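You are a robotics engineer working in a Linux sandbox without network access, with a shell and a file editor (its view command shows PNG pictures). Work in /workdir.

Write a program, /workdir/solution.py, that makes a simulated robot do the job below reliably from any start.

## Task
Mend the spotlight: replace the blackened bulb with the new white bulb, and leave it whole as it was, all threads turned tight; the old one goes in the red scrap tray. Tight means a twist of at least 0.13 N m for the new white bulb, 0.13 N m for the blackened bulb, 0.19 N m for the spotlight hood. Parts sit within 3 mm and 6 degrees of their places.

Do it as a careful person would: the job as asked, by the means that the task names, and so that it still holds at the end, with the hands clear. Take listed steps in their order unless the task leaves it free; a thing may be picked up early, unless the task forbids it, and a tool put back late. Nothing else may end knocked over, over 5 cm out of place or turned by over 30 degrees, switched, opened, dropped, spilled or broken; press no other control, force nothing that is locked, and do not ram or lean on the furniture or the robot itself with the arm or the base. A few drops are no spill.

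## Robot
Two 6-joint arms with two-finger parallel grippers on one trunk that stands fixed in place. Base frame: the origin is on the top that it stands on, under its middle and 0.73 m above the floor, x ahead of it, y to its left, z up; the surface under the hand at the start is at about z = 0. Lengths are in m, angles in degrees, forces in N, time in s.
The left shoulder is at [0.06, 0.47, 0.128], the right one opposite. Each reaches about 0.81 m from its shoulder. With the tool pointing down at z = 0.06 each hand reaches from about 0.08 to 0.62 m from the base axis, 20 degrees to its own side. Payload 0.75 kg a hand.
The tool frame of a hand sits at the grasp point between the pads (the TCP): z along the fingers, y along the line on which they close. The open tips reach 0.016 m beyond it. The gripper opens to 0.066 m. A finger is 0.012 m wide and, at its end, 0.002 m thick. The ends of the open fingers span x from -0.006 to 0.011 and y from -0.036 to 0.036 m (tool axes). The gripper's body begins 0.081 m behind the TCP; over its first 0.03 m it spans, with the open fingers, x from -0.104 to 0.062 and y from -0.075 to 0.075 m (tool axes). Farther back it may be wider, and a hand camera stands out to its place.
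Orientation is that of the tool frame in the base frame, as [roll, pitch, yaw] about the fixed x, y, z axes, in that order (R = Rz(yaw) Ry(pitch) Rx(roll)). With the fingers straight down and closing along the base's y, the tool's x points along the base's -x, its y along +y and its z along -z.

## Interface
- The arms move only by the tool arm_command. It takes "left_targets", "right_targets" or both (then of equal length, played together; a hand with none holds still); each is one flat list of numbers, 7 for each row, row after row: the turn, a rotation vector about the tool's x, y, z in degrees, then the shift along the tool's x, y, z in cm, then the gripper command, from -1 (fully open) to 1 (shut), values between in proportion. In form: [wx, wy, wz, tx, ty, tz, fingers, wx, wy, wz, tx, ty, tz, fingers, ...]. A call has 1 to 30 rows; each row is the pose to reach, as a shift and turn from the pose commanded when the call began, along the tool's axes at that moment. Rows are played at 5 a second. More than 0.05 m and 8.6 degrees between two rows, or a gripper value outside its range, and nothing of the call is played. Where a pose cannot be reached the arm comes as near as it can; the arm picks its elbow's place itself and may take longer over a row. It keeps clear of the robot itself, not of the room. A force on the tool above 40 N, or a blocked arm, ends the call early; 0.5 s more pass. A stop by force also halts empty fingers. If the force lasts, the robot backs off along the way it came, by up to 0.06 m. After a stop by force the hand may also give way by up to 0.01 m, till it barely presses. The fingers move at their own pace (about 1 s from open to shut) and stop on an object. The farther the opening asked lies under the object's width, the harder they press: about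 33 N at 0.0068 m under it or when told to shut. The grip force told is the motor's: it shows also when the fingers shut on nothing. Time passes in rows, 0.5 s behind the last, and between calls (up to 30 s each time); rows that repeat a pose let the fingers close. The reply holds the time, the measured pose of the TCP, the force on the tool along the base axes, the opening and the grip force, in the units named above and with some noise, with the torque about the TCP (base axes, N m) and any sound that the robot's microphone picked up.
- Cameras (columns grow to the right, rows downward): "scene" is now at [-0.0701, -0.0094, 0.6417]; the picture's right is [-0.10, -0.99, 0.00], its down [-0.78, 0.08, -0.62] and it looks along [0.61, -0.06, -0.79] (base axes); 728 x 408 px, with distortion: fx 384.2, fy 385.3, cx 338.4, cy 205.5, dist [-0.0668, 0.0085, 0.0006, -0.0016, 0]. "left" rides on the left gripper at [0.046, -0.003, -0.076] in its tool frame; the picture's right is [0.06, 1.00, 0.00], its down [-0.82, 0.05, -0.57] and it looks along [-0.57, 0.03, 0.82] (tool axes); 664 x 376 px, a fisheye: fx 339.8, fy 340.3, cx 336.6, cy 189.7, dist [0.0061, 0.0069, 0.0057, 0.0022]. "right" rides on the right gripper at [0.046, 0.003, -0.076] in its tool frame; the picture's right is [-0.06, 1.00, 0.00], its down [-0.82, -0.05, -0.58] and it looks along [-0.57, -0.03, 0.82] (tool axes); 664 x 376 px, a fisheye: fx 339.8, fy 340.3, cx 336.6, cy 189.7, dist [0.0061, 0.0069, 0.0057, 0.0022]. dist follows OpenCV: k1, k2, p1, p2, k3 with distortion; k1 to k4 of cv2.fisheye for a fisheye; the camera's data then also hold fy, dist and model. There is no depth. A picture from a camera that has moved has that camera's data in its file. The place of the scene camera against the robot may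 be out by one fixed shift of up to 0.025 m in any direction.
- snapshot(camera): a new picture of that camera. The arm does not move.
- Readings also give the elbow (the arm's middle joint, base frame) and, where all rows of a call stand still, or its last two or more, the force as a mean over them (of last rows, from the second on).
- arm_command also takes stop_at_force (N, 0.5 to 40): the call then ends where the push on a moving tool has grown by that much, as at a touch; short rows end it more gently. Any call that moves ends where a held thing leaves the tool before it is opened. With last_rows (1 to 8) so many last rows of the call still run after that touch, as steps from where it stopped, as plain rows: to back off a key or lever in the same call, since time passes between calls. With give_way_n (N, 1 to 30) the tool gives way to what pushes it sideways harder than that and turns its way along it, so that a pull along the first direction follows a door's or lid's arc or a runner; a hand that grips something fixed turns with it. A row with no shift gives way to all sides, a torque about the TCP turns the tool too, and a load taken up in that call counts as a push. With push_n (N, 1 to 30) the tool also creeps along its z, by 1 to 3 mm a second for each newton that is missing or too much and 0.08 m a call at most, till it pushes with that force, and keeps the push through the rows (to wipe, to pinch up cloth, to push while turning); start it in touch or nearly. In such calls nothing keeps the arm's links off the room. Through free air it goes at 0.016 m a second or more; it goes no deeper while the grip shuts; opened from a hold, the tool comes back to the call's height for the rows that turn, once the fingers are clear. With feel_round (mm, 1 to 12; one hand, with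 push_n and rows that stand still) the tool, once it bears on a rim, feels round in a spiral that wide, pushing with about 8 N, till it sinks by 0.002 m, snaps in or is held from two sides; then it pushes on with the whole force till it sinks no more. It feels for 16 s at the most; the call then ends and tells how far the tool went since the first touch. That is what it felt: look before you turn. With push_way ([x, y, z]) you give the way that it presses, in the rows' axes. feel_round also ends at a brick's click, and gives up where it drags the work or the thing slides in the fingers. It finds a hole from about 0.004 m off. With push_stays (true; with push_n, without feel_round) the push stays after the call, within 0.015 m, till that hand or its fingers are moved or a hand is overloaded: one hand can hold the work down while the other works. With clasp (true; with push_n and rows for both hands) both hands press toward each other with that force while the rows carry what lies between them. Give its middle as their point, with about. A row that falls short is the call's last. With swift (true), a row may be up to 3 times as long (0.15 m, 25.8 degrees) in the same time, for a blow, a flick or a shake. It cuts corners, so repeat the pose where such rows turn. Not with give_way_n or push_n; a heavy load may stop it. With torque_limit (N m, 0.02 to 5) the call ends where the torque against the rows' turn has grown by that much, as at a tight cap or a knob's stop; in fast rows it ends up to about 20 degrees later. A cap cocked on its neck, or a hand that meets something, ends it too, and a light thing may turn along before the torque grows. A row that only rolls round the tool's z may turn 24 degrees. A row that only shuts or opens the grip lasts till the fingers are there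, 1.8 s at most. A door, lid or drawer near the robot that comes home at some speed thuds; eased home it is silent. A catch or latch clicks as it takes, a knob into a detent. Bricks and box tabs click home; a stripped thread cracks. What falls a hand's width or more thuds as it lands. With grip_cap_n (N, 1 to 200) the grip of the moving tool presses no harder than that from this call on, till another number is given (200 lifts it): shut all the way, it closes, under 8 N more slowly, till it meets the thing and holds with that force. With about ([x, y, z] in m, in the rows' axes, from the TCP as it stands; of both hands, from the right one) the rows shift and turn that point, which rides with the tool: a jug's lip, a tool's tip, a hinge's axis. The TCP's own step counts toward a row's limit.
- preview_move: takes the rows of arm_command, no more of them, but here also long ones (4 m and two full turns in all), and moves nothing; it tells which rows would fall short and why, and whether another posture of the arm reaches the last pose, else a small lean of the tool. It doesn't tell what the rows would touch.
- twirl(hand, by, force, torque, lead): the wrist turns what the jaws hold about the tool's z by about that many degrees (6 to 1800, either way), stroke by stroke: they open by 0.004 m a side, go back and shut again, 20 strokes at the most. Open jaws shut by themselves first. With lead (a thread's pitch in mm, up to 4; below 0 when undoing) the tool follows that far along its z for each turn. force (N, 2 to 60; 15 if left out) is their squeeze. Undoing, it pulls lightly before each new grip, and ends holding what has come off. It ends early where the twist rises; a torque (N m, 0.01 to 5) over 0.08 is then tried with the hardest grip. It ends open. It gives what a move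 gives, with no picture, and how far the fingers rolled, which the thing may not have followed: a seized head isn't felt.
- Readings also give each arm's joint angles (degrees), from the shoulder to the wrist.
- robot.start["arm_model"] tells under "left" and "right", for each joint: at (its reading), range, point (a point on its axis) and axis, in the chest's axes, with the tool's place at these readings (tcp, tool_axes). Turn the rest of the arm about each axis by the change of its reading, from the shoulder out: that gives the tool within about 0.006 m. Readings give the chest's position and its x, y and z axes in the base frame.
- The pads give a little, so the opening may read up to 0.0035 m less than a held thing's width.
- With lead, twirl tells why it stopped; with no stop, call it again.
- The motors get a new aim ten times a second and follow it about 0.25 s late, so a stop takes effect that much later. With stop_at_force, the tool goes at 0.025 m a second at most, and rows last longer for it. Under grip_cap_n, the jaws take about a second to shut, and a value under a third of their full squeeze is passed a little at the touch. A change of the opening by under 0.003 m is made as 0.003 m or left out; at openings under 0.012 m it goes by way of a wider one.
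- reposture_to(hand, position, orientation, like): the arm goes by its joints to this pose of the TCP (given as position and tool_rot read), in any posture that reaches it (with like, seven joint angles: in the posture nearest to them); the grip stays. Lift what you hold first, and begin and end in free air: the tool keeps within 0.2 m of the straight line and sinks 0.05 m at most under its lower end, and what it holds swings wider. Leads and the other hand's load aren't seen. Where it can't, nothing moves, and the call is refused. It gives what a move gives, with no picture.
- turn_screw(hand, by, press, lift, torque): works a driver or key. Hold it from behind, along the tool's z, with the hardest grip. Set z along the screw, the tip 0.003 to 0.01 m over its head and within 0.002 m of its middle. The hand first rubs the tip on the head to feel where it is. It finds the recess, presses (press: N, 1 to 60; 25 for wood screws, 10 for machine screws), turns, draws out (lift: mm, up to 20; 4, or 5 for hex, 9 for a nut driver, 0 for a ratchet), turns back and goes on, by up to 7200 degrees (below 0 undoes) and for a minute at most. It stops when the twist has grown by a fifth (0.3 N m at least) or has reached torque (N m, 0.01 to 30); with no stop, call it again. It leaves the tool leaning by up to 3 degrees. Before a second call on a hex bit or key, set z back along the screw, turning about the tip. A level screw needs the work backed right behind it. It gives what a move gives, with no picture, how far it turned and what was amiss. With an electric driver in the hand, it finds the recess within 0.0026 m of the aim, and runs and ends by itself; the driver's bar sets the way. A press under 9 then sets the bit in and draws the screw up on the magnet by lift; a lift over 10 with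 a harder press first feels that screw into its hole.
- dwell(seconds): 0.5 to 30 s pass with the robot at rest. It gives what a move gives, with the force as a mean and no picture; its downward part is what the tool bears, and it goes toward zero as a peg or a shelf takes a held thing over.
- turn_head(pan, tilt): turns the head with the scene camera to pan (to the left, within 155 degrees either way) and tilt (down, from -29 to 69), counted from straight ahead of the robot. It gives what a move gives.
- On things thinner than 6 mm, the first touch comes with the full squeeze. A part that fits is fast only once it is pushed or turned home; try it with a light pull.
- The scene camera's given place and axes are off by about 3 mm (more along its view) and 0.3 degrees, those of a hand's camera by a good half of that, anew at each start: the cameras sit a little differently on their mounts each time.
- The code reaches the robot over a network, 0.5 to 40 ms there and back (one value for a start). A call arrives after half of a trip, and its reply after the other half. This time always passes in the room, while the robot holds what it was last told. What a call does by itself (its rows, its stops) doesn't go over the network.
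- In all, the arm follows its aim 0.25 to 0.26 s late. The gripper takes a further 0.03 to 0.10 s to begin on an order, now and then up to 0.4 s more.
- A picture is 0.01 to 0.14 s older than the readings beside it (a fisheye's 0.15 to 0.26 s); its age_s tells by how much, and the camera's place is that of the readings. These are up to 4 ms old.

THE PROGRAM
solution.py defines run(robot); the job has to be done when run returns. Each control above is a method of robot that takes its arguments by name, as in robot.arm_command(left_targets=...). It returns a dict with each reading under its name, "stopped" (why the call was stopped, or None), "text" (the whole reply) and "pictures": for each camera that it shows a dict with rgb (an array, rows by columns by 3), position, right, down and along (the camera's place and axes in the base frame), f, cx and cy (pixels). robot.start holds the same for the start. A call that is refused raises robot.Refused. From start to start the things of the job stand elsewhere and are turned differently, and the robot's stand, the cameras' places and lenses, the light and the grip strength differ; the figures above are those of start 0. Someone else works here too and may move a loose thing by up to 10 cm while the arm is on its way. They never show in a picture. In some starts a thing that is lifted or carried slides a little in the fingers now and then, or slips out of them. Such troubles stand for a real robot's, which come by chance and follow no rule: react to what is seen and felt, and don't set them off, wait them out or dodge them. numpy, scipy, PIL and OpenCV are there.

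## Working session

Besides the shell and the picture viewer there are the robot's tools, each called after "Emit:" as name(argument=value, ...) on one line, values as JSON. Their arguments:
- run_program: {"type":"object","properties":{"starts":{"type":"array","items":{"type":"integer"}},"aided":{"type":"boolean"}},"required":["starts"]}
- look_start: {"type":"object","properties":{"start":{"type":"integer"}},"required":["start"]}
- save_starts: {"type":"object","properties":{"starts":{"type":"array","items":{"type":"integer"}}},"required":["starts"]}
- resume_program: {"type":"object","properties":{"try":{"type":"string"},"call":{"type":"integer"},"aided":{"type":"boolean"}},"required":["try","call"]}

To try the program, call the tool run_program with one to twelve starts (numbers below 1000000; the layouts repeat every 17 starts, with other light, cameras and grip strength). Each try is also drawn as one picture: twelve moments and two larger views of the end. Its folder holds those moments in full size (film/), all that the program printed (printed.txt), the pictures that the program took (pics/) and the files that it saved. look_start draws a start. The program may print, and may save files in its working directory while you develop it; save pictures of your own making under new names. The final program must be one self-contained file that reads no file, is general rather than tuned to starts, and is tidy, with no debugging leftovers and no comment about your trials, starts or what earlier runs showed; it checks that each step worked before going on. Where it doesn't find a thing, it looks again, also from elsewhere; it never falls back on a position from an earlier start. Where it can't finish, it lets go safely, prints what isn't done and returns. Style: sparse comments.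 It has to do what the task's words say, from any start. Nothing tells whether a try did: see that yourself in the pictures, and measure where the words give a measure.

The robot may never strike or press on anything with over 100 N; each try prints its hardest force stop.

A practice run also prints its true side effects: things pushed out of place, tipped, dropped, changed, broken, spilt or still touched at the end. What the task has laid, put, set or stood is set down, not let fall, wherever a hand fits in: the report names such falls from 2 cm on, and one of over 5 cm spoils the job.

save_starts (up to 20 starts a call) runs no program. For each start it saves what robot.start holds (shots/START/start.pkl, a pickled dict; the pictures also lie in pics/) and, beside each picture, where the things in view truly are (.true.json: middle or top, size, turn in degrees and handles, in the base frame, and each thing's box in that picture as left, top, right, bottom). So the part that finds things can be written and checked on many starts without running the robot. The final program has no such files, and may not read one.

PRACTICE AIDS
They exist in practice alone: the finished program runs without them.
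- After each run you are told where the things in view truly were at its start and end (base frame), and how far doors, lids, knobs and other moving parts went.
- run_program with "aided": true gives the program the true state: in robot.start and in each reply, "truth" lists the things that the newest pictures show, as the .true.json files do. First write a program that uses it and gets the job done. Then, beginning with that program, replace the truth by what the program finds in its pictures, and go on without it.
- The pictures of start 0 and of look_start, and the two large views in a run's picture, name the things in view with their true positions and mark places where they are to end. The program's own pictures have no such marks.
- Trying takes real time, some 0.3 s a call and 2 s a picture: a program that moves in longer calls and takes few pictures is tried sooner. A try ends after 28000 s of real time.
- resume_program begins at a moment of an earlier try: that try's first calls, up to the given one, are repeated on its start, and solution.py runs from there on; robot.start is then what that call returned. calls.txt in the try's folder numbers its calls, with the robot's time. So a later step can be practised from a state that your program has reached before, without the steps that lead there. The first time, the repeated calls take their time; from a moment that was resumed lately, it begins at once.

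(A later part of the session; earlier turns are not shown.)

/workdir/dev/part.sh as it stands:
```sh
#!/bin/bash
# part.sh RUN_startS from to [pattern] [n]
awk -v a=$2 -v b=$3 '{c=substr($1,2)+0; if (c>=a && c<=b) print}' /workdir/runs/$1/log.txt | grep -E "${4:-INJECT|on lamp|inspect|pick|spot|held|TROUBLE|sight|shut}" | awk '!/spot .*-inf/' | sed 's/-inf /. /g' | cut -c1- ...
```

Emit:
run_program(starts=[248,261,299,210,400,401,402,403,404,405,406,407], aided=true)

```text
start 248: the program ran to its end; ended at 778 s after 588 calls; force stops 0; side effects: none; picture: runs/045_start248/film.png
truly, at the start (base frame, m): swivel spotlight middle [0.321, -0.035, 0.034], turned -93.0 degrees; frosted lens middle [0.276, -0.032, 0.099], turned -93.0 degrees; new white bulb middle [0.215, -0.262, 0.018], turned 46.0 degrees; spotlight hood middle [0.276, -0.032, 0.086], turned -93.0 degrees; dud tray top [0.291, 0.182, 0.004], turned -121.0 degrees; bulb board middle [0.254, -0.228, 0.015], turned -60.0 degrees; red scrap tray middle [0.291, 0.182, 0.015], turned -121.0 degrees; leaflet middle [0.565, 0.008, 0.133], turned -96.0 degrees
truly, at the end (base frame, m): swivel spotlight middle [0.32, -0.036, 0.034], turned -93.0 degrees; frosted lens middle [0.276, -0.034, 0.099], turned -93.0 degrees; new white bulb middle [0.275, -0.034, 0.058], turned -99.0 degrees; spotlight hood middle [0.275, -0.034, 0.086], turned -92.0 degrees; blackened bulb middle [0.289, 0.191, 0.019], turned -19.0 degrees; dud tray top [0.291, 0.183, 0.004], turned -121.0 degrees; yellow napkin middle [0.287, 0.592, 0.023], its own corners [[0.274, 0.602, 0.007], [0.323, 0.527, 0.005], [0.292, 0.556, 0.046], [0.3, 0.644, 0.005]], 15% lying open; white linen tub middle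 [0.3, 0.595, 0.015], turned -90.0 degrees; bulb board middle [0.255, -0.227, 0.015], turned -60.0 degrees; red scrap tray middle [0.291, 0.183, 0.015], turned -121.0 degrees
Trying to take off the lens and collar: the right arm was stopped: stopped in row 2 (right hand): the held thing left the tool; the commanded pose is now the measured one

start 261: the program ran to its end; ended at 564 s after 383 calls; force stops 0; side effects: none; picture: runs/045_start261/film.png
truly, at the start (base frame, m): swivel spotlight middle [0.302, -0.016, 0.034], turned -95.0 degrees; frosted lens middle [0.257, -0.012, 0.099], turned -95.0 degrees; new white bulb middle [0.173, -0.197, 0.018], turned 19.0 degrees; spotlight hood middle [0.257, -0.012, 0.086], turned -95.0 degrees; dud tray top [0.25, 0.246, 0.004], turned -110.0 degrees; leaflet middle [0.529, 0.015, 0.133], turned -89.0 degrees; bulb board middle [0.225, -0.187, 0.015], turned -99.0 degrees; red scrap tray middle [0.25, 0.246, 0.015], turned -110.0 degrees
truly, at the end (base frame, m): swivel spotlight middle [0.302, -0.016, 0.034], turned -95.0 degrees; reflector collar middle [0.333, -0.127, 0.014], turned -46.0 degrees; frosted lens middle [0.287, -0.11, 0.015], turned 42.0 degrees; new white bulb middle [0.173, -0.197, 0.018], turned 19.0 degrees; spotlight hood middle [0.354, -0.248, 0.026], turned 167.0 degrees; blackened bulb middle [0.257, -0.013, 0.058], turned -95.0 degrees; dud tray top [0.25, 0.246, 0.004], turned -110.0 degrees; yellow napkin middle [0.237, 0.642, 0.023], its own corners [[0.224, 0.652, 0.007], [0.273, 0.577, 0.005], [0.242, 0.606, 0.046], [0.25, 0.694, 0.005]], 15% lying open; white linen tub middle [0.25, 0.645, 0.015], turned -90.0 degrees; red scrap tray middle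 [0.25, 0.246, 0.015], turned -110.0 degrees; bulb board middle [0.225, -0.187, 0.015], turned -99.0 degrees
Trying to take off the hood: the right arm was stopped: stopped in row 6 (right hand): the held thing left the tool; the commanded pose is now the measured one
Trying to take off the lens and collar: the lens on its collar has slipped out of the fingers
Trying to take off the lens and collar: the lens has come off its collar
Trying to take off the lens and collar: the fingers missed the lens
Trying to take off the lens and collar: the fingers missed the lens
Trying to take off the lens and collar: the fingers missed the lens
Trying to take off the lens and collar: the fingers missed the lens
Not done: take off the lens and collar, put the blackened bulb in the tray, screw the new bulb in, put the collar and lens back, screw the hood on, clear the hands

start 299: the program ran to its end; ended at 667 s after 528 calls; force stops 0; side effects: none; picture: runs/045_start299/film.png
truly, at the start (base frame, m): swivel spotlight middle [0.321, -0.035, 0.034], turned -93.0 degrees; frosted lens middle [0.276, -0.032, 0.099], turned -93.0 degrees; new white bulb middle [0.215, -0.262, 0.018], turned 46.0 degrees; spotlight hood middle [0.276, -0.032, 0.086], turned -93.0 degrees; dud tray top [0.291, 0.182, 0.004], turned -121.0 degrees; bulb board middle [0.254, -0.228, 0.015], turned -60.0 degrees; red scrap tray middle [0.291, 0.182, 0.015], turned -121.0 degrees; leaflet middle [0.565, 0.008, 0.133], turned -96.0 degrees
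truly, at the end (base frame, m): swivel spotlight middle [0.32, -0.036, 0.034], turned -93.0 degrees; frosted lens middle [0.276, -0.033, 0.099], turned -93.0 degrees; new white bulb middle [0.275, -0.034, 0.058], turned -60.0 degrees; spotlight hood middle [0.275, -0.034, 0.086], turned -97.0 degrees; blackened bulb middle [0.293, 0.194, 0.019], turned -43.0 degrees; dud tray top [0.291, 0.183, 0.004], turned -121.0 degrees; yellow napkin middle [0.287, 0.592, 0.023], its own corners [[0.274, 0.602, 0.007], [0.323, 0.527, 0.005], [0.292, 0.556, 0.046], [0.3, 0.644, 0.005]], 15% lying open; white linen tub middle [0.3, 0.595, 0.015], turned -90.0 degrees; bulb board middle [0.255, -0.227, 0.015], turned -60.0 degrees; red scrap tray middle [0.291, 0.183, 0.015], turned -121.0 degrees

start 210: the program ran to its end; ended at 650 s after 509 calls; force stops 0; side effects: none; picture: runs/045_start210/film.png
truly, at the start (base frame, m): swivel spotlight middle [0.302, -0.016, 0.034], turned -95.0 degrees; frosted lens middle [0.257, -0.012, 0.099], turned -95.0 degrees; new white bulb middle [0.173, -0.197, 0.018], turned 19.0 degrees; spotlight hood middle [0.257, -0.012, 0.086], turned -95.0 degrees; dud tray top [0.25, 0.246, 0.004], turned -110.0 degrees; leaflet middle [0.529, 0.015, 0.133], turned -89.0 degrees; bulb board middle [0.225, -0.187, 0.015], turned -99.0 degrees; red scrap tray middle [0.25, 0.246, 0.015], turned -110.0 degrees
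truly, at the end (base frame, m): swivel spotlight middle [0.301, -0.017, 0.034], turned -94.0 degrees; frosted lens middle [0.256, -0.014, 0.099], turned -96.0 degrees; spotlight hood middle [0.256, -0.014, 0.086], turned -95.0 degrees; blackened bulb middle [0.259, 0.284, 0.019], turned -122.0 degrees; dud tray top [0.25, 0.246, 0.004], turned -110.0 degrees; yellow napkin middle [0.237, 0.642, 0.023], its own corners [[0.224, 0.652, 0.007], [0.273, 0.577, 0.005], [0.242, 0.606, 0.046], [0.25, 0.694, 0.005]], 15% lying open; white linen tub middle [0.25, 0.645, 0.015], turned -90.0 degrees; red scrap tray middle [0.25, 0.246, 0.015], turned -110.0 degrees; bulb board middle [0.225, -0.187, 0.015], turned -99.0 degrees

start 400: the program ran to its end; ended at 672 s after 522 calls; force stops 0; side effects: none; picture: runs/045_start400/film.png
truly, at the start (base frame, m): swivel spotlight middle [0.262, 0.09, 0.034], turned -89.0 degrees; frosted lens middle [0.217, 0.089, 0.099], turned -89.0 degrees; new white bulb middle [0.082, -0.048, 0.015], turned 164.0 degrees; spotlight hood middle [0.217, 0.089, 0.086], turned -89.0 degrees; dud tray top [0.162, 0.277, 0.004], turned -113.0 degrees; red scrap tray middle [0.162, 0.277, 0.015], turned -113.0 degrees; yellow napkin middle [0.187, 0.692, 0.023], its own corners [[0.174, 0.702, 0.007], [0.223, 0.627, 0.005], [0.192, 0.656, 0.046], [0.2, 0.744, 0.005]], 15% lying open
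truly, at the end (base frame, m): swivel spotlight middle [0.261, 0.091, 0.034], turned -90.0 degrees; frosted lens middle [0.216, 0.091, 0.099], turned -90.0 degrees; spotlight hood middle [0.216, 0.091, 0.086], turned -116.0 degrees; blackened bulb middle [0.153, 0.292, 0.019], turned -96.0 degrees; dud tray top [0.162, 0.277, 0.004], turned -113.0 degrees; yellow napkin middle [0.187, 0.692, 0.023], its own corners [[0.174, 0.702, 0.007], [0.223, 0.627, 0.005], [0.192, 0.656, 0.046], [0.2, 0.744, 0.005]], 15% lying open; red scrap tray middle [0.162, 0.277, 0.015], turned -113.0 degrees; white linen tub middle [0.2, 0.695, 0.015], turned -90.0 degrees

start 401: the program ran to its end; ended at 676 s after 522 calls; force stops 0; side effects: none; picture: runs/045_start401/film.png
truly, at the start (base frame, m): swivel spotlight middle [0.321, -0.035, 0.034], turned -93.0 degrees; frosted lens middle [0.276, -0.032, 0.099], turned -93.0 degrees; new white bulb middle [0.215, -0.262, 0.018], turned 46.0 degrees; spotlight hood middle [0.276, -0.032, 0.086], turned -93.0 degrees; dud tray top [0.291, 0.182, 0.004], turned -121.0 degrees; red scrap tray middle [0.291, 0.182, 0.015], turned -121.0 degrees; bulb board middle [0.254, -0.228, 0.015], turned -60.0 degrees; leaflet middle [0.565, 0.008, 0.133], turned -96.0 degrees
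truly, at the end (base frame, m): swivel spotlight middle [0.319, -0.037, 0.034], turned -92.0 degrees; frosted lens middle [0.274, -0.035, 0.099], turned -96.0 degrees; new white bulb middle [0.274, -0.035, 0.058], turned -97.0 degrees; spotlight hood middle [0.274, -0.035, 0.086], turned -98.0 degrees; blackened bulb middle [0.28, 0.193, 0.019], turned -14.0 degrees; dud tray top [0.291, 0.184, 0.004], turned -121.0 degrees; yellow napkin middle [0.287, 0.592, 0.023], its own corners [[0.274, 0.602, 0.007], [0.323, 0.527, 0.005], [0.292, 0.556, 0.046], [0.3, 0.644, 0.005]], 15% lying open; white linen tub middle [0.3, 0.595, 0.015], turned -90.0 degrees; bulb board middle [0.254, -0.228, 0.015], turned -60.0 degrees; red scrap tray middle [0.291, 0.184, 0.015], turned -121.0 degrees

start 402: the program ran to its end; ended at 645 s after 525 calls; force stops 0; side effects: none; picture: runs/045_start402/film.png
truly, at the start (base frame, m): swivel spotlight middle [0.201, 0.021, 0.034], turned -69.0 degrees; frosted lens middle [0.159, 0.005, 0.099], turned -69.0 degrees; new white bulb middle [0.278, -0.204, 0.023], turned -124.0 degrees; spotlight hood middle [0.159, 0.005, 0.086], turned -69.0 degrees; dud tray top [0.286, 0.254, 0.004], turned -81.0 degrees; red scrap tray middle [0.286, 0.254, 0.015], turned -81.0 degrees; leaflet middle [0.547, -0.1, 0.133], turned -106.0 degrees; bulb board middle [0.243, -0.189, 0.015], turned -56.0 degrees
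truly, at the end (base frame, m): swivel spotlight middle [0.2, 0.022, 0.034], turned -70.0 degrees; frosted lens middle [0.157, 0.006, 0.099], turned -68.0 degrees; spotlight hood middle [0.157, 0.007, 0.086], turned -73.0 degrees; blackened bulb middle [0.297, 0.267, 0.019], turned -96.0 degrees; dud tray top [0.286, 0.254, 0.004], turned -81.0 degrees; yellow napkin middle [0.287, 0.642, 0.023], its own corners [[0.274, 0.652, 0.007], [0.323, 0.577, 0.005], [0.292, 0.606, 0.046], [0.3, 0.694, 0.005]], 15% lying open; white linen tub middle [0.3, 0.645, 0.015], turned -90.0 degrees; red scrap tray middle [0.286, 0.254, 0.015], turned -81.0 degrees; bulb board middle [0.243, -0.19, 0.015], turned -56.0 degrees

start 403: the program ran to its end; ended at 638 s after 527 calls; force stops 0; side effects: none; picture: runs/045_start403/film.png
truly, at the start (base frame, m): swivel spotlight middle [0.179, -0.137, 0.034], turned -65.0 degrees; frosted lens middle [0.138, -0.156, 0.099], turned -65.0 degrees; new white bulb middle [0.211, -0.383, 0.019], turned -115.0 degrees; spotlight hood middle [0.138, -0.156, 0.086], turned -65.0 degrees; dud tray top [0.246, 0.094, 0.004], turned -94.0 degrees; yellow napkin middle [0.287, 0.492, 0.023], its own corners [[0.274, 0.502, 0.007], [0.323, 0.427, 0.005], [0.292, 0.456, 0.046], [0.3, 0.544, 0.005]], 15% lying open; bulb board middle [0.254, -0.318, 0.015], turned -87.0 degrees; white linen tub middle [0.3, 0.495, 0.015], turned -90.0 degrees; leaflet middle [0.543, -0.097, 0.133], turned -94.0 degrees
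truly, at the end (base frame, m): swivel spotlight middle [0.178, -0.137, 0.034], turned -65.0 degrees; frosted lens middle [0.138, -0.156, 0.099], turned -65.0 degrees; new white bulb middle [0.138, -0.157, 0.058], turned -157.0 degrees; spotlight hood middle [0.138, -0.157, 0.086], turned -83.0 degrees; blackened bulb middle [0.22, 0.117, 0.019], turned 35.0 degrees; dud tray top [0.246, 0.094, 0.004], turned -94.0 degrees; yellow napkin middle [0.287, 0.492, 0.023], its own corners [[0.274, 0.502, 0.007], [0.323, 0.427, 0.005], [0.292, 0.456, 0.046], [0.3, 0.544, 0.005]], 15% lying open; white linen tub middle [0.3, 0.495, 0.015], turned -90.0 degrees; bulb board middle [0.254, -0.318, 0.015], turned -87.0 degrees; red scrap tray middle [0.246, 0.094, 0.015], turned -94.0 degrees

start 404: the program ran to its end; ended at 642 s after 500 calls; force stops 0; side effects: none; picture: runs/045_start404/film.png
truly, at the start (base frame, m): swivel spotlight middle [0.349, 0.013, 0.034], turned -91.0 degrees; frosted lens middle [0.304, 0.013, 0.099], turned -91.0 degrees; new white bulb middle [0.195, -0.236, 0.015], turned -120.0 degrees; spotlight hood middle [0.304, 0.013, 0.086], turned -91.0 degrees; dud tray top [0.296, 0.212, 0.004], turned -63.0 degrees; red scrap tray middle [0.296, 0.212, 0.015], turned -63.0 degrees; bulb board middle [0.225, -0.156, 0.015], turned -112.0 degrees; leaflet middle [0.581, 0.007, 0.133], turned -94.0 degrees
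truly, at the end (base frame, m): swivel spotlight middle [0.347, 0.015, 0.034], turned -93.0 degrees; frosted lens middle [0.302, 0.017, 0.099], turned -91.0 degrees; spotlight hood middle [0.302, 0.017, 0.086], turned -110.0 degrees; blackened bulb middle [0.306, 0.246, 0.019], turned -111.0 degrees; dud tray top [0.296, 0.212, 0.004], turned -63.0 degrees; yellow napkin middle [0.287, 0.642, 0.023], its own corners [[0.274, 0.652, 0.007], [0.323, 0.577, 0.005], [0.292, 0.606, 0.046], [0.3, 0.694, 0.005]], 15% lying open; white linen tub middle [0.3, 0.645, 0.015], turned -90.0 degrees; red scrap tray middle [0.296, 0.212, 0.015], turned -63.0 degrees; bulb board middle [0.225, -0.156, 0.015], turned -112.0 degrees

start 405: the program ran to its end; ended at 651 s after 501 calls; force stops 0; side effects: none; picture: runs/045_start405/film.png
truly, at the start (base frame, m): swivel spotlight middle [0.315, -0.026, 0.034], turned -69.0 degrees; frosted lens middle [0.273, -0.043, 0.099], turned -69.0 degrees; new white bulb middle [0.262, -0.157, 0.015], turned -65.0 degrees; spotlight hood middle [0.273, -0.043, 0.086], turned -69.0 degrees; dud tray top [0.235, 0.195, 0.004], turned -88.0 degrees; red scrap tray middle [0.235, 0.195, 0.015], turned -88.0 degrees; bulb board middle [0.229, -0.25, 0.015], turned -125.0 degrees; leaflet middle [0.605, -0.061, 0.133], turned -89.0 degrees
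truly, at the end (base frame, m): swivel spotlight middle [0.315, -0.027, 0.034], turned -69.0 degrees; frosted lens middle [0.273, -0.042, 0.099], turned -70.0 degrees; new white bulb middle [0.273, -0.043, 0.058], turned 13.0 degrees; spotlight hood middle [0.273, -0.043, 0.086], turned -75.0 degrees; blackened bulb middle [0.234, 0.204, 0.019], turned -7.0 degrees; dud tray top [0.235, 0.196, 0.004], turned -88.0 degrees; yellow napkin middle [0.287, 0.592, 0.023], its own corners [[0.274, 0.602, 0.007], [0.323, 0.527, 0.005], [0.292, 0.556, 0.046], [0.3, 0.644, 0.005]], 15% lying open; white linen tub middle [0.3, 0.595, 0.015], turned -90.0 degrees; bulb board middle [0.229, -0.25, 0.015], turned -125.0 degrees; red scrap tray middle [0.235, 0.196, 0.015], turned -88.0 degrees
Trying to screw the hood on: the hood is not where it was

start 406: the program ran to its end; ended at 1098 s after 980 calls; force stops 0; side effects: none; picture: runs/045_start406/film.png
truly, at the start (base frame, m): swivel spotlight middle [0.223, -0.041, 0.034], turned -74.0 degrees; frosted lens middle [0.18, -0.053, 0.099], turned -74.0 degrees; new white bulb middle [0.234, -0.264, 0.019], turned -101.0 degrees; spotlight hood middle [0.18, -0.053, 0.086], turned -74.0 degrees; dud tray top [0.233, 0.189, 0.004], turned -109.0 degrees; bulb board middle [0.282, -0.244, 0.015], turned -86.0 degrees; red scrap tray middle [0.233, 0.189, 0.015], turned -109.0 degrees; leaflet middle [0.579, 0.003, 0.133], turned -94.0 degrees
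truly, at the end (base frame, m): swivel spotlight middle [0.22, -0.046, 0.034], turned -71.0 degrees; frosted lens middle [0.177, -0.06, 0.099], turned -69.0 degrees; spotlight hood middle [0.178, -0.061, 0.086], turned -92.0 degrees; blackened bulb middle [0.252, 0.227, 0.019], turned -116.0 degrees; dud tray top [0.233, 0.189, 0.004], turned -109.0 degrees; yellow napkin middle [0.287, 0.592, 0.023], its own corners [[0.274, 0.602, 0.007], [0.323, 0.527, 0.005], [0.292, 0.556, 0.046], [0.3, 0.644, 0.005]], 15% lying open; white linen tub middle [0.3, 0.595, 0.015], turned -90.0 degrees; bulb board middle [0.282, -0.244, 0.015], turned -86.0 degrees; red scrap tray middle [0.233, 0.189, 0.015], turned -109.0 degrees
Trying to put the collar and lens back: the lens on its collar does not go on
Trying to screw the hood on: the hood does not go on
Trying to screw the hood on: the hood did not sit on its seat

start 407: the program ran to its end; ended at 646 s after 499 calls; force stops 0; side effects: none; picture: runs/045_start407/film.png
truly, at the start (base frame, m): swivel spotlight middle [0.301, 0.002, 0.034], turned -81.0 degrees; frosted lens middle [0.257, -0.005, 0.099], turned -81.0 degrees; new white bulb middle [0.386, -0.273, 0.015], turned -99.0 degrees; spotlight hood middle [0.257, -0.005, 0.086], turned -81.0 degrees; dud tray top [0.284, 0.24, 0.004], turned -83.0 degrees; bulb board middle [0.25, -0.193, 0.015], turned -79.0 degrees; red scrap tray middle [0.284, 0.24, 0.015], turned -83.0 degrees; leaflet middle [0.564, -0.029, 0.133], turned -96.0 degrees
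truly, at the end (base frame, m): swivel spotlight middle [0.3, 0.002, 0.034], turned -81.0 degrees; frosted lens middle [0.257, -0.005, 0.099], turned -80.0 degrees; spotlight hood middle [0.256, -0.005, 0.086], turned -85.0 degrees; blackened bulb middle [0.271, 0.239, 0.019], turned -10.0 degrees; dud tray top [0.284, 0.24, 0.004], turned -83.0 degrees; yellow napkin middle [0.287, 0.642, 0.023], its own corners [[0.274, 0.652, 0.007], [0.323, 0.577, 0.005], [0.292, 0.606, 0.046], [0.3, 0.694, 0.005]], 15% lying open; white linen tub middle [0.3, 0.645, 0.015], turned -90.0 degrees; red scrap tray middle [0.284, 0.24, 0.015], turned -83.0 degrees; bulb board middle [0.25, -0.193, 0.015], turned -79.0 degrees
```

```bash
cd /workdir; dev/part.sh 045_start261 60 400 "on lamp|inspect|pick|held|TROUBLE|sight|shut|REPLY" 70
```

```text
c60 p9 t87 shut hood 0.0566 [ 0.5  0.4 -0.1] [ 0.4   -0.353 -0.27 ]
c66 p10 t98 shut hood 0.0569 [-1.  -2.4 -0.9] [ 0.31  -0.342 -0.007]
c85 p11 t120 shut hood 0.0569 [ 3.6  7.6 -1.5] [ 0.9 -0.2 -1.5]
c91 p11 t128 REPLY stopped in row 6 (right hand): the held thing left the tool; the commanded pose is now the measured one []
c91 p11 t128 TROUBLE take off the hood the right arm was stopped: stopped in row 6 (right hand): the held thing left the tool; the commanded
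c104 p13 t156 on lamp [hood] [0.62 0.8095]
c125 p15 t180 shut hood 0.0565 [0.1 0.9 0.1] [-1.   0.2  0.3]
c136 p16 t195 held hood 0.6759 [-0.866 -0.229  0.523] 0.5576 0.6759 0.6803
c151 p17 t211 inspect hood 0.7644 [ 0.356 -0.245  0.033] -67.34 0.5839
c167 p19 t228 shut lens on its collar 0.0479 [-0.4 -0.3  0.1] [-0.154 -0.013 -0.308]
c170 p19 t234 REPLY stopped in row 7 (right hand): the held thing left the tool; the commanded pose is now the measured one []
c170 p19 t234 TROUBLE take off the lens and collar the lens on its collar has slipped out of the fingers set_aside:1436 put_down:1389 set_do
c180 p21 t252 on lamp [lens on its collar] [0.7389 0.4988 0.2182]
c184 p22 t257 inspect lens on its collar 0.6293 [ 0.303 -0.104  0.016] -95.09 26.86
c189 p23 t262 inspect lens on its collar 0.6682 [ 0.302 -0.103  0.015] -97.39 26.98
c194 p24 t267 inspect lens on its collar 0.6773 [ 0.303 -0.104  0.016] -96.52 26.88
c199 p25 t272 inspect lens on its collar 0.2518 [ 0.352 -0.118  0.031] -117.9 9.455
c208 p27 t290 inspect lens on its collar 0.6332 [ 0.302 -0.104  0.017] -94.86 27.09
c213 p28 t295 inspect lens on its collar 0.647 [ 0.303 -0.104  0.017] -96.98 27.98
c218 p29 t301 inspect lens on its collar 0.6988 [ 0.303 -0.104  0.016] -95.18 26.17
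c223 p30 t306 inspect lens on its collar 0.7197 [ 0.303 -0.104  0.015] -110.8 16.15
c229 p31 t316 inspect lens on its collar 0.1793 [0.193 0.23  0.029] 40.95 6.526
c234 p32 t321 inspect lens on its collar 0.1869 [0.193 0.228 0.027] 12.95 6.852
c240 p33 t332 inspect lens on its collar 0.1819 [ 0.369 -0.073  0.027] 168.3 2.012
c245 p34 t337 inspect lens on its collar 0.1969 [ 0.369 -0.073  0.035] 118.6 3.914
c245 p34 t337 TROUBLE take off the lens and collar the lens has come off its collar set_aside:1434 find:1113 part_optics:1132
c255 p36 t357 on lamp [collar lens] [0.7418 0.4862 0.5054 0.5665 0.251]
c259 p37 t363 inspect lens 0.6664 [ 0.302 -0.114  0.036] -97.15 27.36
c259 p37 t363 pick lens right 0 [1.444]
c264 p38 t370 sight lens 0.6509 [ 305.4 -100.1    8.6] [ 1.9 -0.9 -0.7] 27.36
c269 p39 t375 sight lens 0.6765 [ 305.3 -100.4    8.2] [-0.129 -0.219 -0.438] 27.39
c278 p39 t387 shut lens 0.0534 [ 1.  -0.4  1. ] [0.  0.7 1.5]
c279 p39 t388 TROUBLE take off the lens and collar the fingers missed the lens set_aside:1436 fetch:1404 pick_up:1367 grasp:1266 close_in:12
c290 p41 t409 on lamp [collar lens] [0.7388 0.4768 0.4958 0.4729 0.2381]
c294 p42 t416 inspect lens 0.6881 [ 0.299 -0.115  0.036] -95.39 24.77
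c294 p42 t416 pick lens right 0 [1.525]
c299 p43 t423 sight lens 0.6578 [ 302.3 -102.     8.1] [ 2.3 -0.6 -0.4] 24.87
c303 p44 t427 sight lens 0.667 [ 301.6 -102.6    7.1] [-0.692 -0.598 -0.976] 24.62
c308 p44 t436 shut lens 0.0538 [0.  0.6 0.6] [-0.1 -1.4 -0.1]
c309 p44 t437 TROUBLE take off the lens and collar the fingers missed the lens set_aside:1436 fetch:1404 pick_up:1367 grasp:1266 close_in:12
c320 p46 t458 on lamp [collar lens] [0.7624 0.4944 0.5083 0.569]
c324 p47 t465 inspect lens 0.709 [ 0.294 -0.115  0.036] -93.99 23.16
c324 p47 t465 pick lens right 0 [1.568]
c329 p48 t472 sight lens 0.6553 [ 297.  -103.6    7.5] [ 2.4 -0.7 -0.5] 23.17
c333 p49 t476 sight lens 0.6652 [ 296.5 -103.8    6.6] [-0.496 -0.194 -0.879] 23.12
c341 p49 t487 shut lens 0.0535 [1.4 0.9 0.6] [0.376 0.516 0.791]
c342 p49 t488 TROUBLE take off the lens and collar the fingers missed the lens set_aside:1436 fetch:1404 pick_up:1367 grasp:1266 close_in:12
c353 p51 t509 on lamp [collar lens] [0.7577 0.4985 0.5248 0.57 0.2598]
c357 p52 t516 inspect lens 0.694 [ 0.29  -0.115  0.036] -97.26 20.51
c357 p52 t516 pick lens right 0 [1.635]
c362 p53 t523 sight lens 0.6732 [ 293.8 -103.7    7.2] [ 2.  -0.2  0.1] 22.66
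c368 p54 t529 sight lens 0.6668 [ 293.6 -103.9    6.6] [-0.216 -0.237 -0.673] 22.71
c370 p54 t535 shut lens 0.0531 [ 0.9  1.  -0.2] [1.  0.4 0.9]
c371 p54 t536 TROUBLE take off the lens and collar the fingers missed the lens set_aside:1436 fetch:1404 pick_up:1367 grasp:1266 close_in:12
c382 p56 t557 on lamp [collar lens] [0.77 0.5078 0.5168 0.5243 0.2422]
```

```bash
cd /workdir && dev/part.sh 045_start406 0 1000 "offset|fingers|on lamp|inspect|pick|held|TROUBLE|sight|base|lamp " 90
```

```text
c4 p0 t5 fingers left [ 0.9 -3.2  0.5] 0.964
c8 p1 t9 fingers right [-1.1  0.4  0.5] 0.9613
c21 p4 t32 offset left [ 0.9  1.5 -1.6 -4.2  1.8 -0.7] [6.6 8.5 0. ]
c21 p4 t32 offset right [-1.7 -1.   1.1  5.1 -0.8 -1.8] [6.6 8.5 0. ]
c25 p5 t38 lamp again [0.049 0.016 0.   ]
c29 p6 t46 inspect new bulb 0.7287 [ 0.233 -0.264  0.017] 79.36 61.57
c83 p12 t123 held hood 0.7104 [ 0.357 -0.181 -0.896] 0.6023 0.7104 0.7123
c97 p13 t137 inspect hood 0.7808 [ 0.06  -0.174  0.032] -98.8 0.2427
c114 p16 t161 held lens on its collar 0.7979 [ 0.669 -0.146 -0.418] 0.331 0.7979 0.803
c129 p17 t176 inspect lens on its collar 0.8308 [ 0.124 -0.245  0.03 ] -16.52 0.05759
c200 p24 t285 held blackened bulb 0.7746 [-2.6 -0.2  0.1] 2.249 0.7746 0.7908
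c216 p25 t303 pick new bulb right 36 [. . . . . 1.628 1.735 1.339 0.9242 0.5321]
c220 p26 t314 sight new bulb 0.7582 [ 227.9 -292.4    4. ] [ 0.428 -0.908  0.305] 62.2
c223 p27 t317 sight new bulb 0.7058 [ 227.5 -292.1    5. ] [-0.432  0.31   0.944] 62.52
c233 p28 t329 held new bulb 0.7583 [ 0.457 -0.465 -0.991] 0.4983 0.7583 0.7635
c233 p28 t329 lamp 0.7623 [178.3 -54.3  68.5] [179.3 -54.4   0. ] 0.07723
c239 p29 t338 held new bulb 0.5161 [ 0.171 -0.067 -0.335] 0.09907 0.5161 0.5243
c239 p29 t338 lamp 0.6291 [180.9 -53.9  68.1] [179.3 -54.4   0. ] 0.7286
c242 p30 t342 held new bulb 0.5027 [-0.187  0.135  0.23 ] 0.2268 0.5027 0.5199
c242 p30 t342 lamp 0.6463 [180.7 -54.1  68.3] [179.3 -54.4   0. ] 0.6973
c326 p36 t436 pick lens on its collar right 0 [3.964]
c331 p37 t445 sight lens on its collar 0.8082 [ 124.7 -245.3   -1.6] [ 0.3 -0.  -1.6] 0.004365
c334 p38 t448 sight lens on its collar 0.711 [ 124.7 -246.    -0.9] [-0.023 -0.65   0.676] 0.008767
c340 p39 t456 held lens on its collar 0.868 [-0.3 -0.1 -1.6] 0.2569 0.868 0.8712
c340 p39 t456 lamp 0.86 [177.  -60.2  69.6] [178. -59.   0.] 0.05613
c344 p40 t461 held lens on its collar 0.7984 [ 0.07   0.105 -0.037] 0.1888 0.7984 0.805
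c344 p40 t461 lamp 0.9112 [178.9 -59.3  68.8] [178. -59.   0.] 0.06294
c360 p40 t474 base [ 0.1  0.1 74. ]
c367 p40 t479 base [ 0.7 -0.3 73.5]
c374 p40 t484 base [ 0.4  1.4 73.8]
c378 p40 t487 base [-1.   0.2 73.2]
c384 p40 t491 base [-0.6 -0.8 73.1]
c398 p40 t501 base [ 1.1 -0.3 73.1]
c411 p40 t511 base [ 2.   1.6 75.6]
c426 p40 t522 base [-0.6  1.  72.9]
c441 p40 t533 base [-1.3  0.1 73.2]
c454 p40 t542 base [-2.  -0.8 74.8]
c469 p40 t553 base [ 0.6 -0.3 73.2]
c469 p40 t553 TROUBLE put the collar and lens back the lens on its collar does not go on mount:1534 slip_over:1557
c480 p42 t572 held lens on its collar 0.8586 [-0.4 -0.1  5. ] 0.458 0.8586 0.8605
c480 p42 t572 lamp 0.8406 [177.  -60.5  69.7] [177.8 -59.2   0. ] 0.1349
c484 p43 t577 held lens on its collar 0.785 [ 0.016  0.02  -0.01 ] 0.03646 0.785 0.784
c484 p43 t577 lamp 0.8997 [178.8 -58.9  69.2] [177.8 -59.2   0. ] 0.2081
c501 p43 t591 base [-0.1 -0.1 67.2]
c508 p44 t597 pick hood right 0 [3.98]
c513 p45 t606 sight hood 0.7247 [  60.7 -174.2    0. ] [ 0.437 -0.017 -0.099] 0.005154
c516 p46 t609 sight hood 0.7306 [  60.8 -174.8    0.2] [ 0.074 -0.593  0.162] 0.02535
c524 p47 t622 held hood 0.7373 [-0.7 -0.1  2.3] 0.5011 0.7373 0.7367
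c524 p47 t622 lamp 0.8835 [177.3 -59.6  68.9] [179.2 -59.1   0. ] 0.2046
c528 p48 t627 held hood 0.716 [ 0.119 -0.267 -0.057] 0.3689 0.716 0.7126
c528 p48 t627 lamp 0.9059 [179.  -59.4  69. ] [179.2 -59.1   0. ] 0.2298
c553 p48 t647 base [-0.6 -0.3 67.2]
c567 p48 t657 base [-0.7 -0.6 67.8]
c574 p48 t662 base [ 1.2  1.5 69.1]
c583 p48 t668 base [-0.7 -0.5 68.2]
c596 p48 t678 base [-0.5 -0.9 68.5]
c607 p48 t686 base [ 1.8 -0.5 71.9]
c613 p48 t690 base [ 1.7  1.2 71.4]
c620 p48 t695 base [ 0.6  1.3 69.7]
c632 p48 t704 base [-0.5 -1.  69. ]
c640 p48 t710 base [-0.6 -0.2 69.9]
c644 p48 t713 base [ 0.6 -2.1 73.4]
c644 p48 t713 TROUBLE screw the hood on the hood does not go on mount:1534 slip_over:1557
c655 p50 t732 held hood 0.74 [0.  0.  4.8] 0.355 0.4735 0.74
c655 p50 t732 lamp 0.8265 [177.  -60.7  68. ] [177.6 -59.8   0. ] 0.4579
c658 p51 t735 held hood 0.7082 [ 0.158 -0.108 -0.085] 0.1878 0.7082 0.7139
c658 p51 t735 lamp 0.8993 [178.3 -59.3  68.8] [177.6 -59.8   0. ] 0.1365
c663 p51 t740 base [ -0.1   0.2 107.3]
c678 p51 t751 base [  1.    0.6 107. ]
c683 p51 t755 base [  1.6   2.4 106.4]
c716 p51 t778 base [-0.1 -0.3 64.8]
c828 p62 t918 TROUBLE screw the hood on the hood did not sit on its seat mount:1538 check_seat:1504
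c840 p64 t941 held hood 0.6844 [ 0.47  -0.538  0.11 ] 1.213 0.6844 0.6881
c856 p65 t957 inspect hood 0.7176 [ 0.296 -0.463  0.031] 134.5 0.1466
c856 p65 t957 pick hood right 0 [3.966]
c861 p66 t963 sight hood 0.734 [ 295.9 -463.3   -0.2] [ 0.031 -0.003 -0.239] 0.02298
c868 p67 t969 sight hood 0.6231 [ 295.7 -463.7    0.4] [-0.22  -0.45   0.569] 0.02154
c876 p68 t981 held hood 0.7464 [-0.44  -0.151  0.17 ] 0.2545 0.7464 0.7504
c876 p68 t981 lamp 0.8013 [175.5 -61.8  68.7] [177.2 -60.4   0. ] 0.576
c880 p69 t986 held hood 0.7189 [ 0.036 -0.047 -0.027] 0.06341 0.7189 0.7213
c880 p69 t986 lamp 0.8972 [178.  -60.2  69. ] [177.2 -60.4   0. ] 0.08225
c911 p69 t1010 base [ 0.1 -0.4 64.7]
```

```bash
cd /workdir && dev/part.sh 045_start406 344 385 "." 45; echo; dev/part.sh 045_start406 528 570 "." 45; dev/part.sh 045_start406 716 830 "lamp|roll|TROUBLE" 70
```

```text
c344 p40 t461 held lens on its collar 0.7984 [ 0.07   0.105 -0.037] 0.1888 0.7984 0.805
c344 p40 t461 lamp 0.9112 [178.9 -59.3  68.8] [178. -59.   0.] 0.06294
c345 p40 t463   settle [ 0.772  0.494 -0.186] [-0.252 -0.187 -0.027] [0.1 0.2 1.2]
c346 p40 t464   trim [ 0.272  0.425 -0.625] [-0.275  0.027  0.072] [ 0.4  0.8 -2.3]
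c347 p40 t464   trim [ 0.271  0.426 -0.525] [-0.274  0.027  0.073] [ 0.   1.  -0.7]
c348 p40 t465   trim [ 0.271  0.426 -0.525] [-0.274  0.027  0.073] [ 0.8  3.1 -0.1]
c349 p40 t466   trim [ 0.269  0.326 -0.527] [-0.274  0.027  0.073] [ 0.5  2.3 -0.7]
c350 p40 t466   feel [-0.008 -0.707] -1.5 [0.2 0.2 0.5]
c351 p40 t467   feel [-0.013 -0.176] -2.956 [0.2 1.9 1.8]
c352 p40 t468   feel [0.014 0.114] -4.345 [-0.7  1.3  0.7]
c353 p40 t468   feel [0.046 0.098] -6.634 [ 0.4  0.8 -0.3]
c354 p40 t469   feel [0.105 0.022] -9.026 [1.3 3.  1.4]
c355 p40 t470   feel [0.106 0.073] -10.51 [0.3 1.2 0.5]
c356 p40 t471   feel [ 0.059 -0.106] -12.81 [0.1 2.7 0.7]
c357 p40 t471   feel [-0.007  0.277] -14.69 [-0.2  0.5  0.3]
c358 p40 t472   feel [-0.099  0.02 ] -17.18 [-0.4  1.   1.7]
c359 p40 t473   feel [ 0.011 -0.286] -18.18 [0.6 0.4 4.8]
c360 p40 t474   feel [0.037 0.126] -18.64 [ 0.5 -0.2  6.7]
c360 p40 t474 base [ 0.1  0.1 74. ]
c361 p40 t474   settle [-0.9  0.2 -2. ] [-0.022  0.068  0.182] [ 2.   2.6 -1.9]
c362 p40 t475   settle [-1.1 -0.1  1. ] [-0.119  0.115  0.135] [-0.9 -0.7 -2.6]
c363 p40 t476   trim [-0.7  0.4  1.2] [0.072 0.054 0.12 ] [ 0.5  3.3 -1. ]
c364 p40 t476   trim [-0.7  0.4  1. ] [ 0.038 -0.04   0.119] [1.3 2.5 0.2]
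c365 p40 t477   trim [-0.246  0.268  0.954] [-0.054 -0.325  0.223] [ 0.   2.3 -0.7]
c366 p40 t478   feel [-0.402 -0.12 ] -3.421 [-0.9  2.2  0.9]
c367 p40 t479   feel [-0.282 -0.026] -4.413 [-0.3 -0.4  5.2]
c367 p40 t479 base [ 0.7 -0.3 73.5]
c368 p40 t479   settle [ 0.7 -1.1 -1.6] [-0.358 -0.236  0.014] [-1.2 -1.9 -2.3]
c369 p40 t480   settle [ 0.8 -1.1 -0.3] [-0.204  0.244 -0.277] [-0.2  2.1 -2.3]
c370 p40 t481   trim [ 0.519  0.143 -0.285] [ 0.022  0.275 -0.193] [0.2 2.1 0.2]
c371 p40 t482   trim [-0.193 -0.022 -0.029] [-0.001  0.492 -0.085] [ 0.2  0.1 -1.2]
c372 p40 t482   feel [-0.332  0.3  ] -1.788 [ 0.  -0.1  0.4]
c373 p40 t483   feel [-0.141  0.161] -2.683 [ 0.  -1.2  5. ]
c374 p40 t484   feel [-0.048  0.44 ] -2.751 [-1.6 -3.   7.1]
c374 p40 t484 base [ 0.4  1.4 73.8]
c375 p40 t484   settle [ 1.8 -0.  -2.8] [-0.032  0.068 -0.032] [ 1.   4.  -1.4]
c376 p40 t485   settle [1.2 0.1 2.1] [ 0.33  -0.342 -0.112] [ 1.1  3.3 -0.9]
c377 p40 t486   settle [-0.2  0.2 -1.3] [-0.068 -0.224 -0.116] [ 1.1 -3.4 -1. ]
c378 p40 t487   feel [ 0.042 -0.099] -2.288 [ 1.9 -0.3  5.5]
c378 p40 t487 base [-1.   0.2 73.2]
c379 p40 t487   settle [-0.96   0.661  0.256] [ 0.246 -0.014  0.065] [ 1.1  4.1 -1.5]
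c380 p40 t488   trim [-0.96   0.564  0.353] [ 0.254 -0.017  0.165] [ 0.6  1.8 -1.2]
c381 p40 t489   trim [-0.319  0.064  0.99 ] [ 0.107 -0.176  0.285] [ 0.8  1.7 -3.9]
c382 p40 t490   feel [-0.501  0.205] -2.384 [0.6 2.4 1.9]
c383 p40 t490   feel [-0.58   0.194] -3.676 [0.9 3.1 1.4]

c528 p48 t627 held hood 0.716 [ 0.119 -0.267 -0.057] 0.3689 0.716 0.7126
c528 p48 t627 lamp 0.9059 [179.  -59.4  69. ] [179.2 -59.1   0. ] 0.2298
c529 p48 t629   settle [ 0.867  0.516 -0.578] [ 0.011 -0.05  -0.013] [0.6 4.  0.5]
c530 p48 t630   trim [ 0.158  0.66  -0.721] [ 0.168  0.108 -0.029] [ 0.5  0.4 -1.8]
c531 p48 t631   trim [-0.148  0.337 -0.594] [ 0.107  0.233 -0.019] [ 0.1  0.4 -1. ]
c532 p48 t631   feel [-0.348  0.425] -0.2981 [-0.5 -1.1  0. ]
c533 p48 t632   feel [-0.556 -0.261] -3.695 [0.5 0.8 0.9]
c534 p48 t633   feel [-0.391  0.495] -5.181 [0.2 1.1 0.8]
c535 p48 t634   feel [-0.046 -0.823] -8.117 [0.5 1.3 1.3]
c536 p48 t634   feel [ 0.647 -0.473] -9.434 [0.4 0.6 0.9]
c537 p48 t635   feel [0.686 0.22 ] -11.02 [1.3 0.7 0.1]
c538 p48 t636   feel [0.484 0.148] -12.91 [0.2 0.5 1.2]
c539 p48 t636   feel [0.745 0.605] -14.5 [-0.8  0.5  0.5]
c540 p48 t637   feel [-1.3 -0.3] -16.88 [0.5 1.  2.3]
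c541 p48 t638   feel [-1.   0.1] -18.77 [0.7 0.3 1. ]
c542 p48 t639   feel [-0.484  0.202] -20.72 [ 0.2 -0.4  0.4]
c543 p48 t639   feel [-0.252 -0.014] -23.31 [0.4 1.3 0.1]
c544 p48 t640   feel [0.021 0.65 ] -24.8 [0.3 0.1 0.9]
c545 p48 t641   feel [-0.201 -0.032] -26.6 [-0.3  0.9  0. ]
c546 p48 t642   feel [ 0.761 -0.312] -28.78 [0.1 0.8 0.2]
c547 p48 t642   feel [ 0.879 -0.521] -30.17 [-0.4  0.7  0.9]
c548 p48 t643   feel [ 1.2 -0.3] -31.96 [ 0.2 -0.9  0.5]
c549 p48 t644   feel [-0.9  1. ] -34.47 [-0.1  0.8  0.8]
c550 p48 t644   feel [ 0.065 -0.008] -37.05 [ 0.2 -0.4 -0.2]
c551 p48 t645   feel [ 0.062 -0.181] -38.84 [-0.2 -0.1  0.7]
c552 p48 t646   feel [ 0.002 -0.101] -41.12 [ 0.9  0.  -0.3]
c553 p48 t647   feel [-0.523 -0.483] -42.22 [ 0.4 -0.3  9.8]
c553 p48 t647 base [-0.6 -0.3 67.2]
c554 p48 t647   settle [-1.4 -0.4 -3.1] [-0.12   0.146 -0.148] [ 0.4  3.6 -2.8]
c555 p48 t648   settle [ 0.3 -0.1  2.6] [ 0.203 -0.047  0.503] [ 0.4  0.6 -2.3]
c556 p48 t649   settle [0.5 1.2 0.9] [ 0.313 -0.188 -0.032] [-0.5  0.9  1.8]
c557 p48 t650   trim [0.655 0.269 0.892] [ 0.155 -0.239 -0.425] [-0.1 -0.4 -2.6]
c558 p48 t650   trim [0.652 0.264 0.892] [ 0.147 -0.235 -0.524] [ 0.6  0.6 -1. ]
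c559 p48 t651   trim [-0.143 -0.891  0.91 ] [-0.106 -0.048 -0.498] [ 0.4 -1.7 -0.6]
c560 p48 t652   trim [-0.868 -0.499  0.971] [-0.035  0.138 -0.398] [-0.3 -1.9 -1. ]
c561 p48 t652   trim [-0.866 -0.399  0.973] [-0.035  0.139 -0.397] [-0.2 -0.6 -0.4]
c562 p48 t653   trim [-0.9 -0.3  1.1] [-0.035  0.139 -0.395] [-0.9 -1.  -0.6]
c563 p48 t654   trim [0.5 1.5 0.9] [ 0.382 -0.208 -0.34 ] [-0.4  1.7  0.6]
c564 p48 t654   trim [1.  1.1 0.9] [ 0.354 -0.304 -0.342] [-0.4  0.1 -0.5]
c565 p48 t655   trim [0.805 0.439 0.825] [ 0.216 -0.157 -0.127] [ 0.6  1.4 -1. ]
c566 p48 t656   feel [-1.1 -1. ] -2.178 [0.4 1.  0.4]
c567 p48 t657   feel [-1.5 -0.9] -3.174 [-1.3 -1.2  7.4]
c567 p48 t657 base [-0.7 -0.6 67.8]
c568 p48 t657   settle [-0.5 -2.  -3. ] [-0.335  0.114 -0.018] [-2.9 -6.  -1.1]
c569 p48 t658   settle [-0.4 -1.5 -1.7] [-0.621  0.218 -0.059] [-0.9 -3.3 -2.8]
c723 p52 t786 lamp+ hood 0.7094 3.75 [178.6 -59.8  91.6] 19.03 0.03656
c726 p53 t789 lamp+ hood 0.6918 3.75 [178.5 -59.7  91.5] 18.99 0.06076
c729 p53 t795   roll 198.5 149.4 0.09451 [ 0.3 -1.   3.1] 0.0571 [178.6 -60.  106.1]
c731 p53 t800   roll -304.7 -154.2 0.0511 [0.4 0.7 1.3] 0.066 [178.5 -58.7 106.4]
c733 p54 t801 lamp+ hood 0.6484 3 [178.4 -59.4  91.6] 19.03 0.3787
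c741 p54 t811   roll 304.6 149.4 0.07567 [-0.1 -3.5  2.8] 0.0569 [178.9 -60.8 105.6]
c743 p54 t816   roll -304.7 -154.4 -0.03986 [0.3 0.9 0. ] 0.066 [178.8 -58.8 106.1]
c745 p55 t817 lamp+ hood 0.6547 2.25 [178.5 -59.2  91.3] 18.93 0.4072
c750 p55 t825   roll 304.3 149 0.04161 [0.4 1.1 0.2] 0.0564 [178.6 -59.8 103.4]
c752 p55 t829   roll -304.9 -154.7 0.01346 [-0.2 -0.7  0.1] 0.066 [179.1 -59.5 103.4]
c754 p56 t830 lamp+ hood 0.6497 0.75 [178.8 -59.3  91.4] 18.95 0.3877
c758 p56 t838   roll 304.7 110.7 -0.3362 [-0.2 -0.4  1. ] 0.0565 [178.9 -59.7 103. ]
c759 p56 t838   roll 2 110.7 -0.1092 [0.5 1.  1.8] 0.0565 [178.9 -59.7 103. ]
c760 p56 t839   roll 2 110.9 0.1927 [ 0.3 -0.9  0.1] 0.0565 [178.8 -59.8 103.1]
c761 p56 t840   roll 2 111.9 0.3436 [-0.2 -1.9  0.2] 0.0565 [178.8 -59.8 103.1]
c762 p56 t840   roll 2 114.2 0.3563 [-0.3 -1.9  1.4] 0.0565 [178.8 -59.8 103.1]
c763 p56 t841   roll 2 115.9 0.3687 [ 0.1 -2.   0. ] 0.0565 [178.8 -59.9 103.1]
c764 p56 t842   roll 2 117.7 0.3724 [-0.1 -1.4 -0.2] 0.0565 [178.8 -59.9 103.1]
c765 p56 t842   roll 2 119.8 0.37 [ 1.2 -1.3 -1.2] 0.0565 [178.8 -59.9 103.1]
c766 p56 t843   roll 2 122 0.3765 [-0.6 -2.3  1.8] 0.0565 [178.9 -59.9 103. ]
c767 p56 t844   roll 2 123 0.4443 [ 0.9 -3.2  0. ] 0.0565 [178.8 -59.9 103.1]
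c774 p57 t850 lamp+ hood 0.7432 2.25 [177.6 -59.   89. ] 17.99 0.4268
c779 p58 t855 lamp+ hood 0.7549 2.25 [177.8 -59.   88.8] 18.69 0.09308
c782 p59 t858 lamp+ hood 0.7208 1.5 [178.3 -59.2  89.7] 18.64 0.2686
c790 p59 t867   roll -60 92.79 -0.09754 [ 1.2  3.2 -0.1] 0.0565 [179.4 -59.9 102.6]
c791 p59 t870   roll -247.8 -155.2 -0.06605 [0.1 0.  0.5] 0.0565 [177.6 -60.2 103. ]
c793 p59 t874   roll 310.9 154.5 -0.01452 [-0.3  2.7 -0.4] 0.066 [179.2 -61.1 102.9]
c795 p60 t875 lamp+ hood 0.6852 3 [178.4 -59.4  89.1] 18.57 0.3141
c800 p60 t883   roll -310 -154.5 -0.05234 [-0.7 -0.1  1.2] 0.0571 [177.9 -60.1 103.7]
c803 p60 t888   roll 309.7 153.9 0.03413 [ 1.   1.5 -0.8] 0.066 [178.6 -60.5 109.4]
c805 p61 t889 lamp+ hood 0.7048 3 [178.3 -59.3  90.3] 18.82 0.3271
c809 p61 t896   roll -309.4 -154.4 -0.01506 [ 0.1 -0.4  0.5] 0.0564 [177.9 -60.7 105.3]
c813 p61 t902   roll 310.1 154.4 0.02326 [ 0.   0.2 -1.5] 0.066 [179.3 -60.4 111.6]
c815 p62 t903 lamp+ hood 0.7203 3.75 [178.1 -60.   91.2] 19.08 0.4084
c822 p62 t912   roll -309.5 -154.5 -0.006877 [ 2.4  2.8 -0.5] 0.0571 [178.3 -61.3 107.2]
c828 p62 t918 TROUBLE screw the hood on the hood did not sit on its seat mount:1538 check_seat:1504
```

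```bash
cd /workdir/dev && python fits.py 045_start261:22 37 38 39 44 54 cols=3 scale=.8
```

```text
(no output)
```

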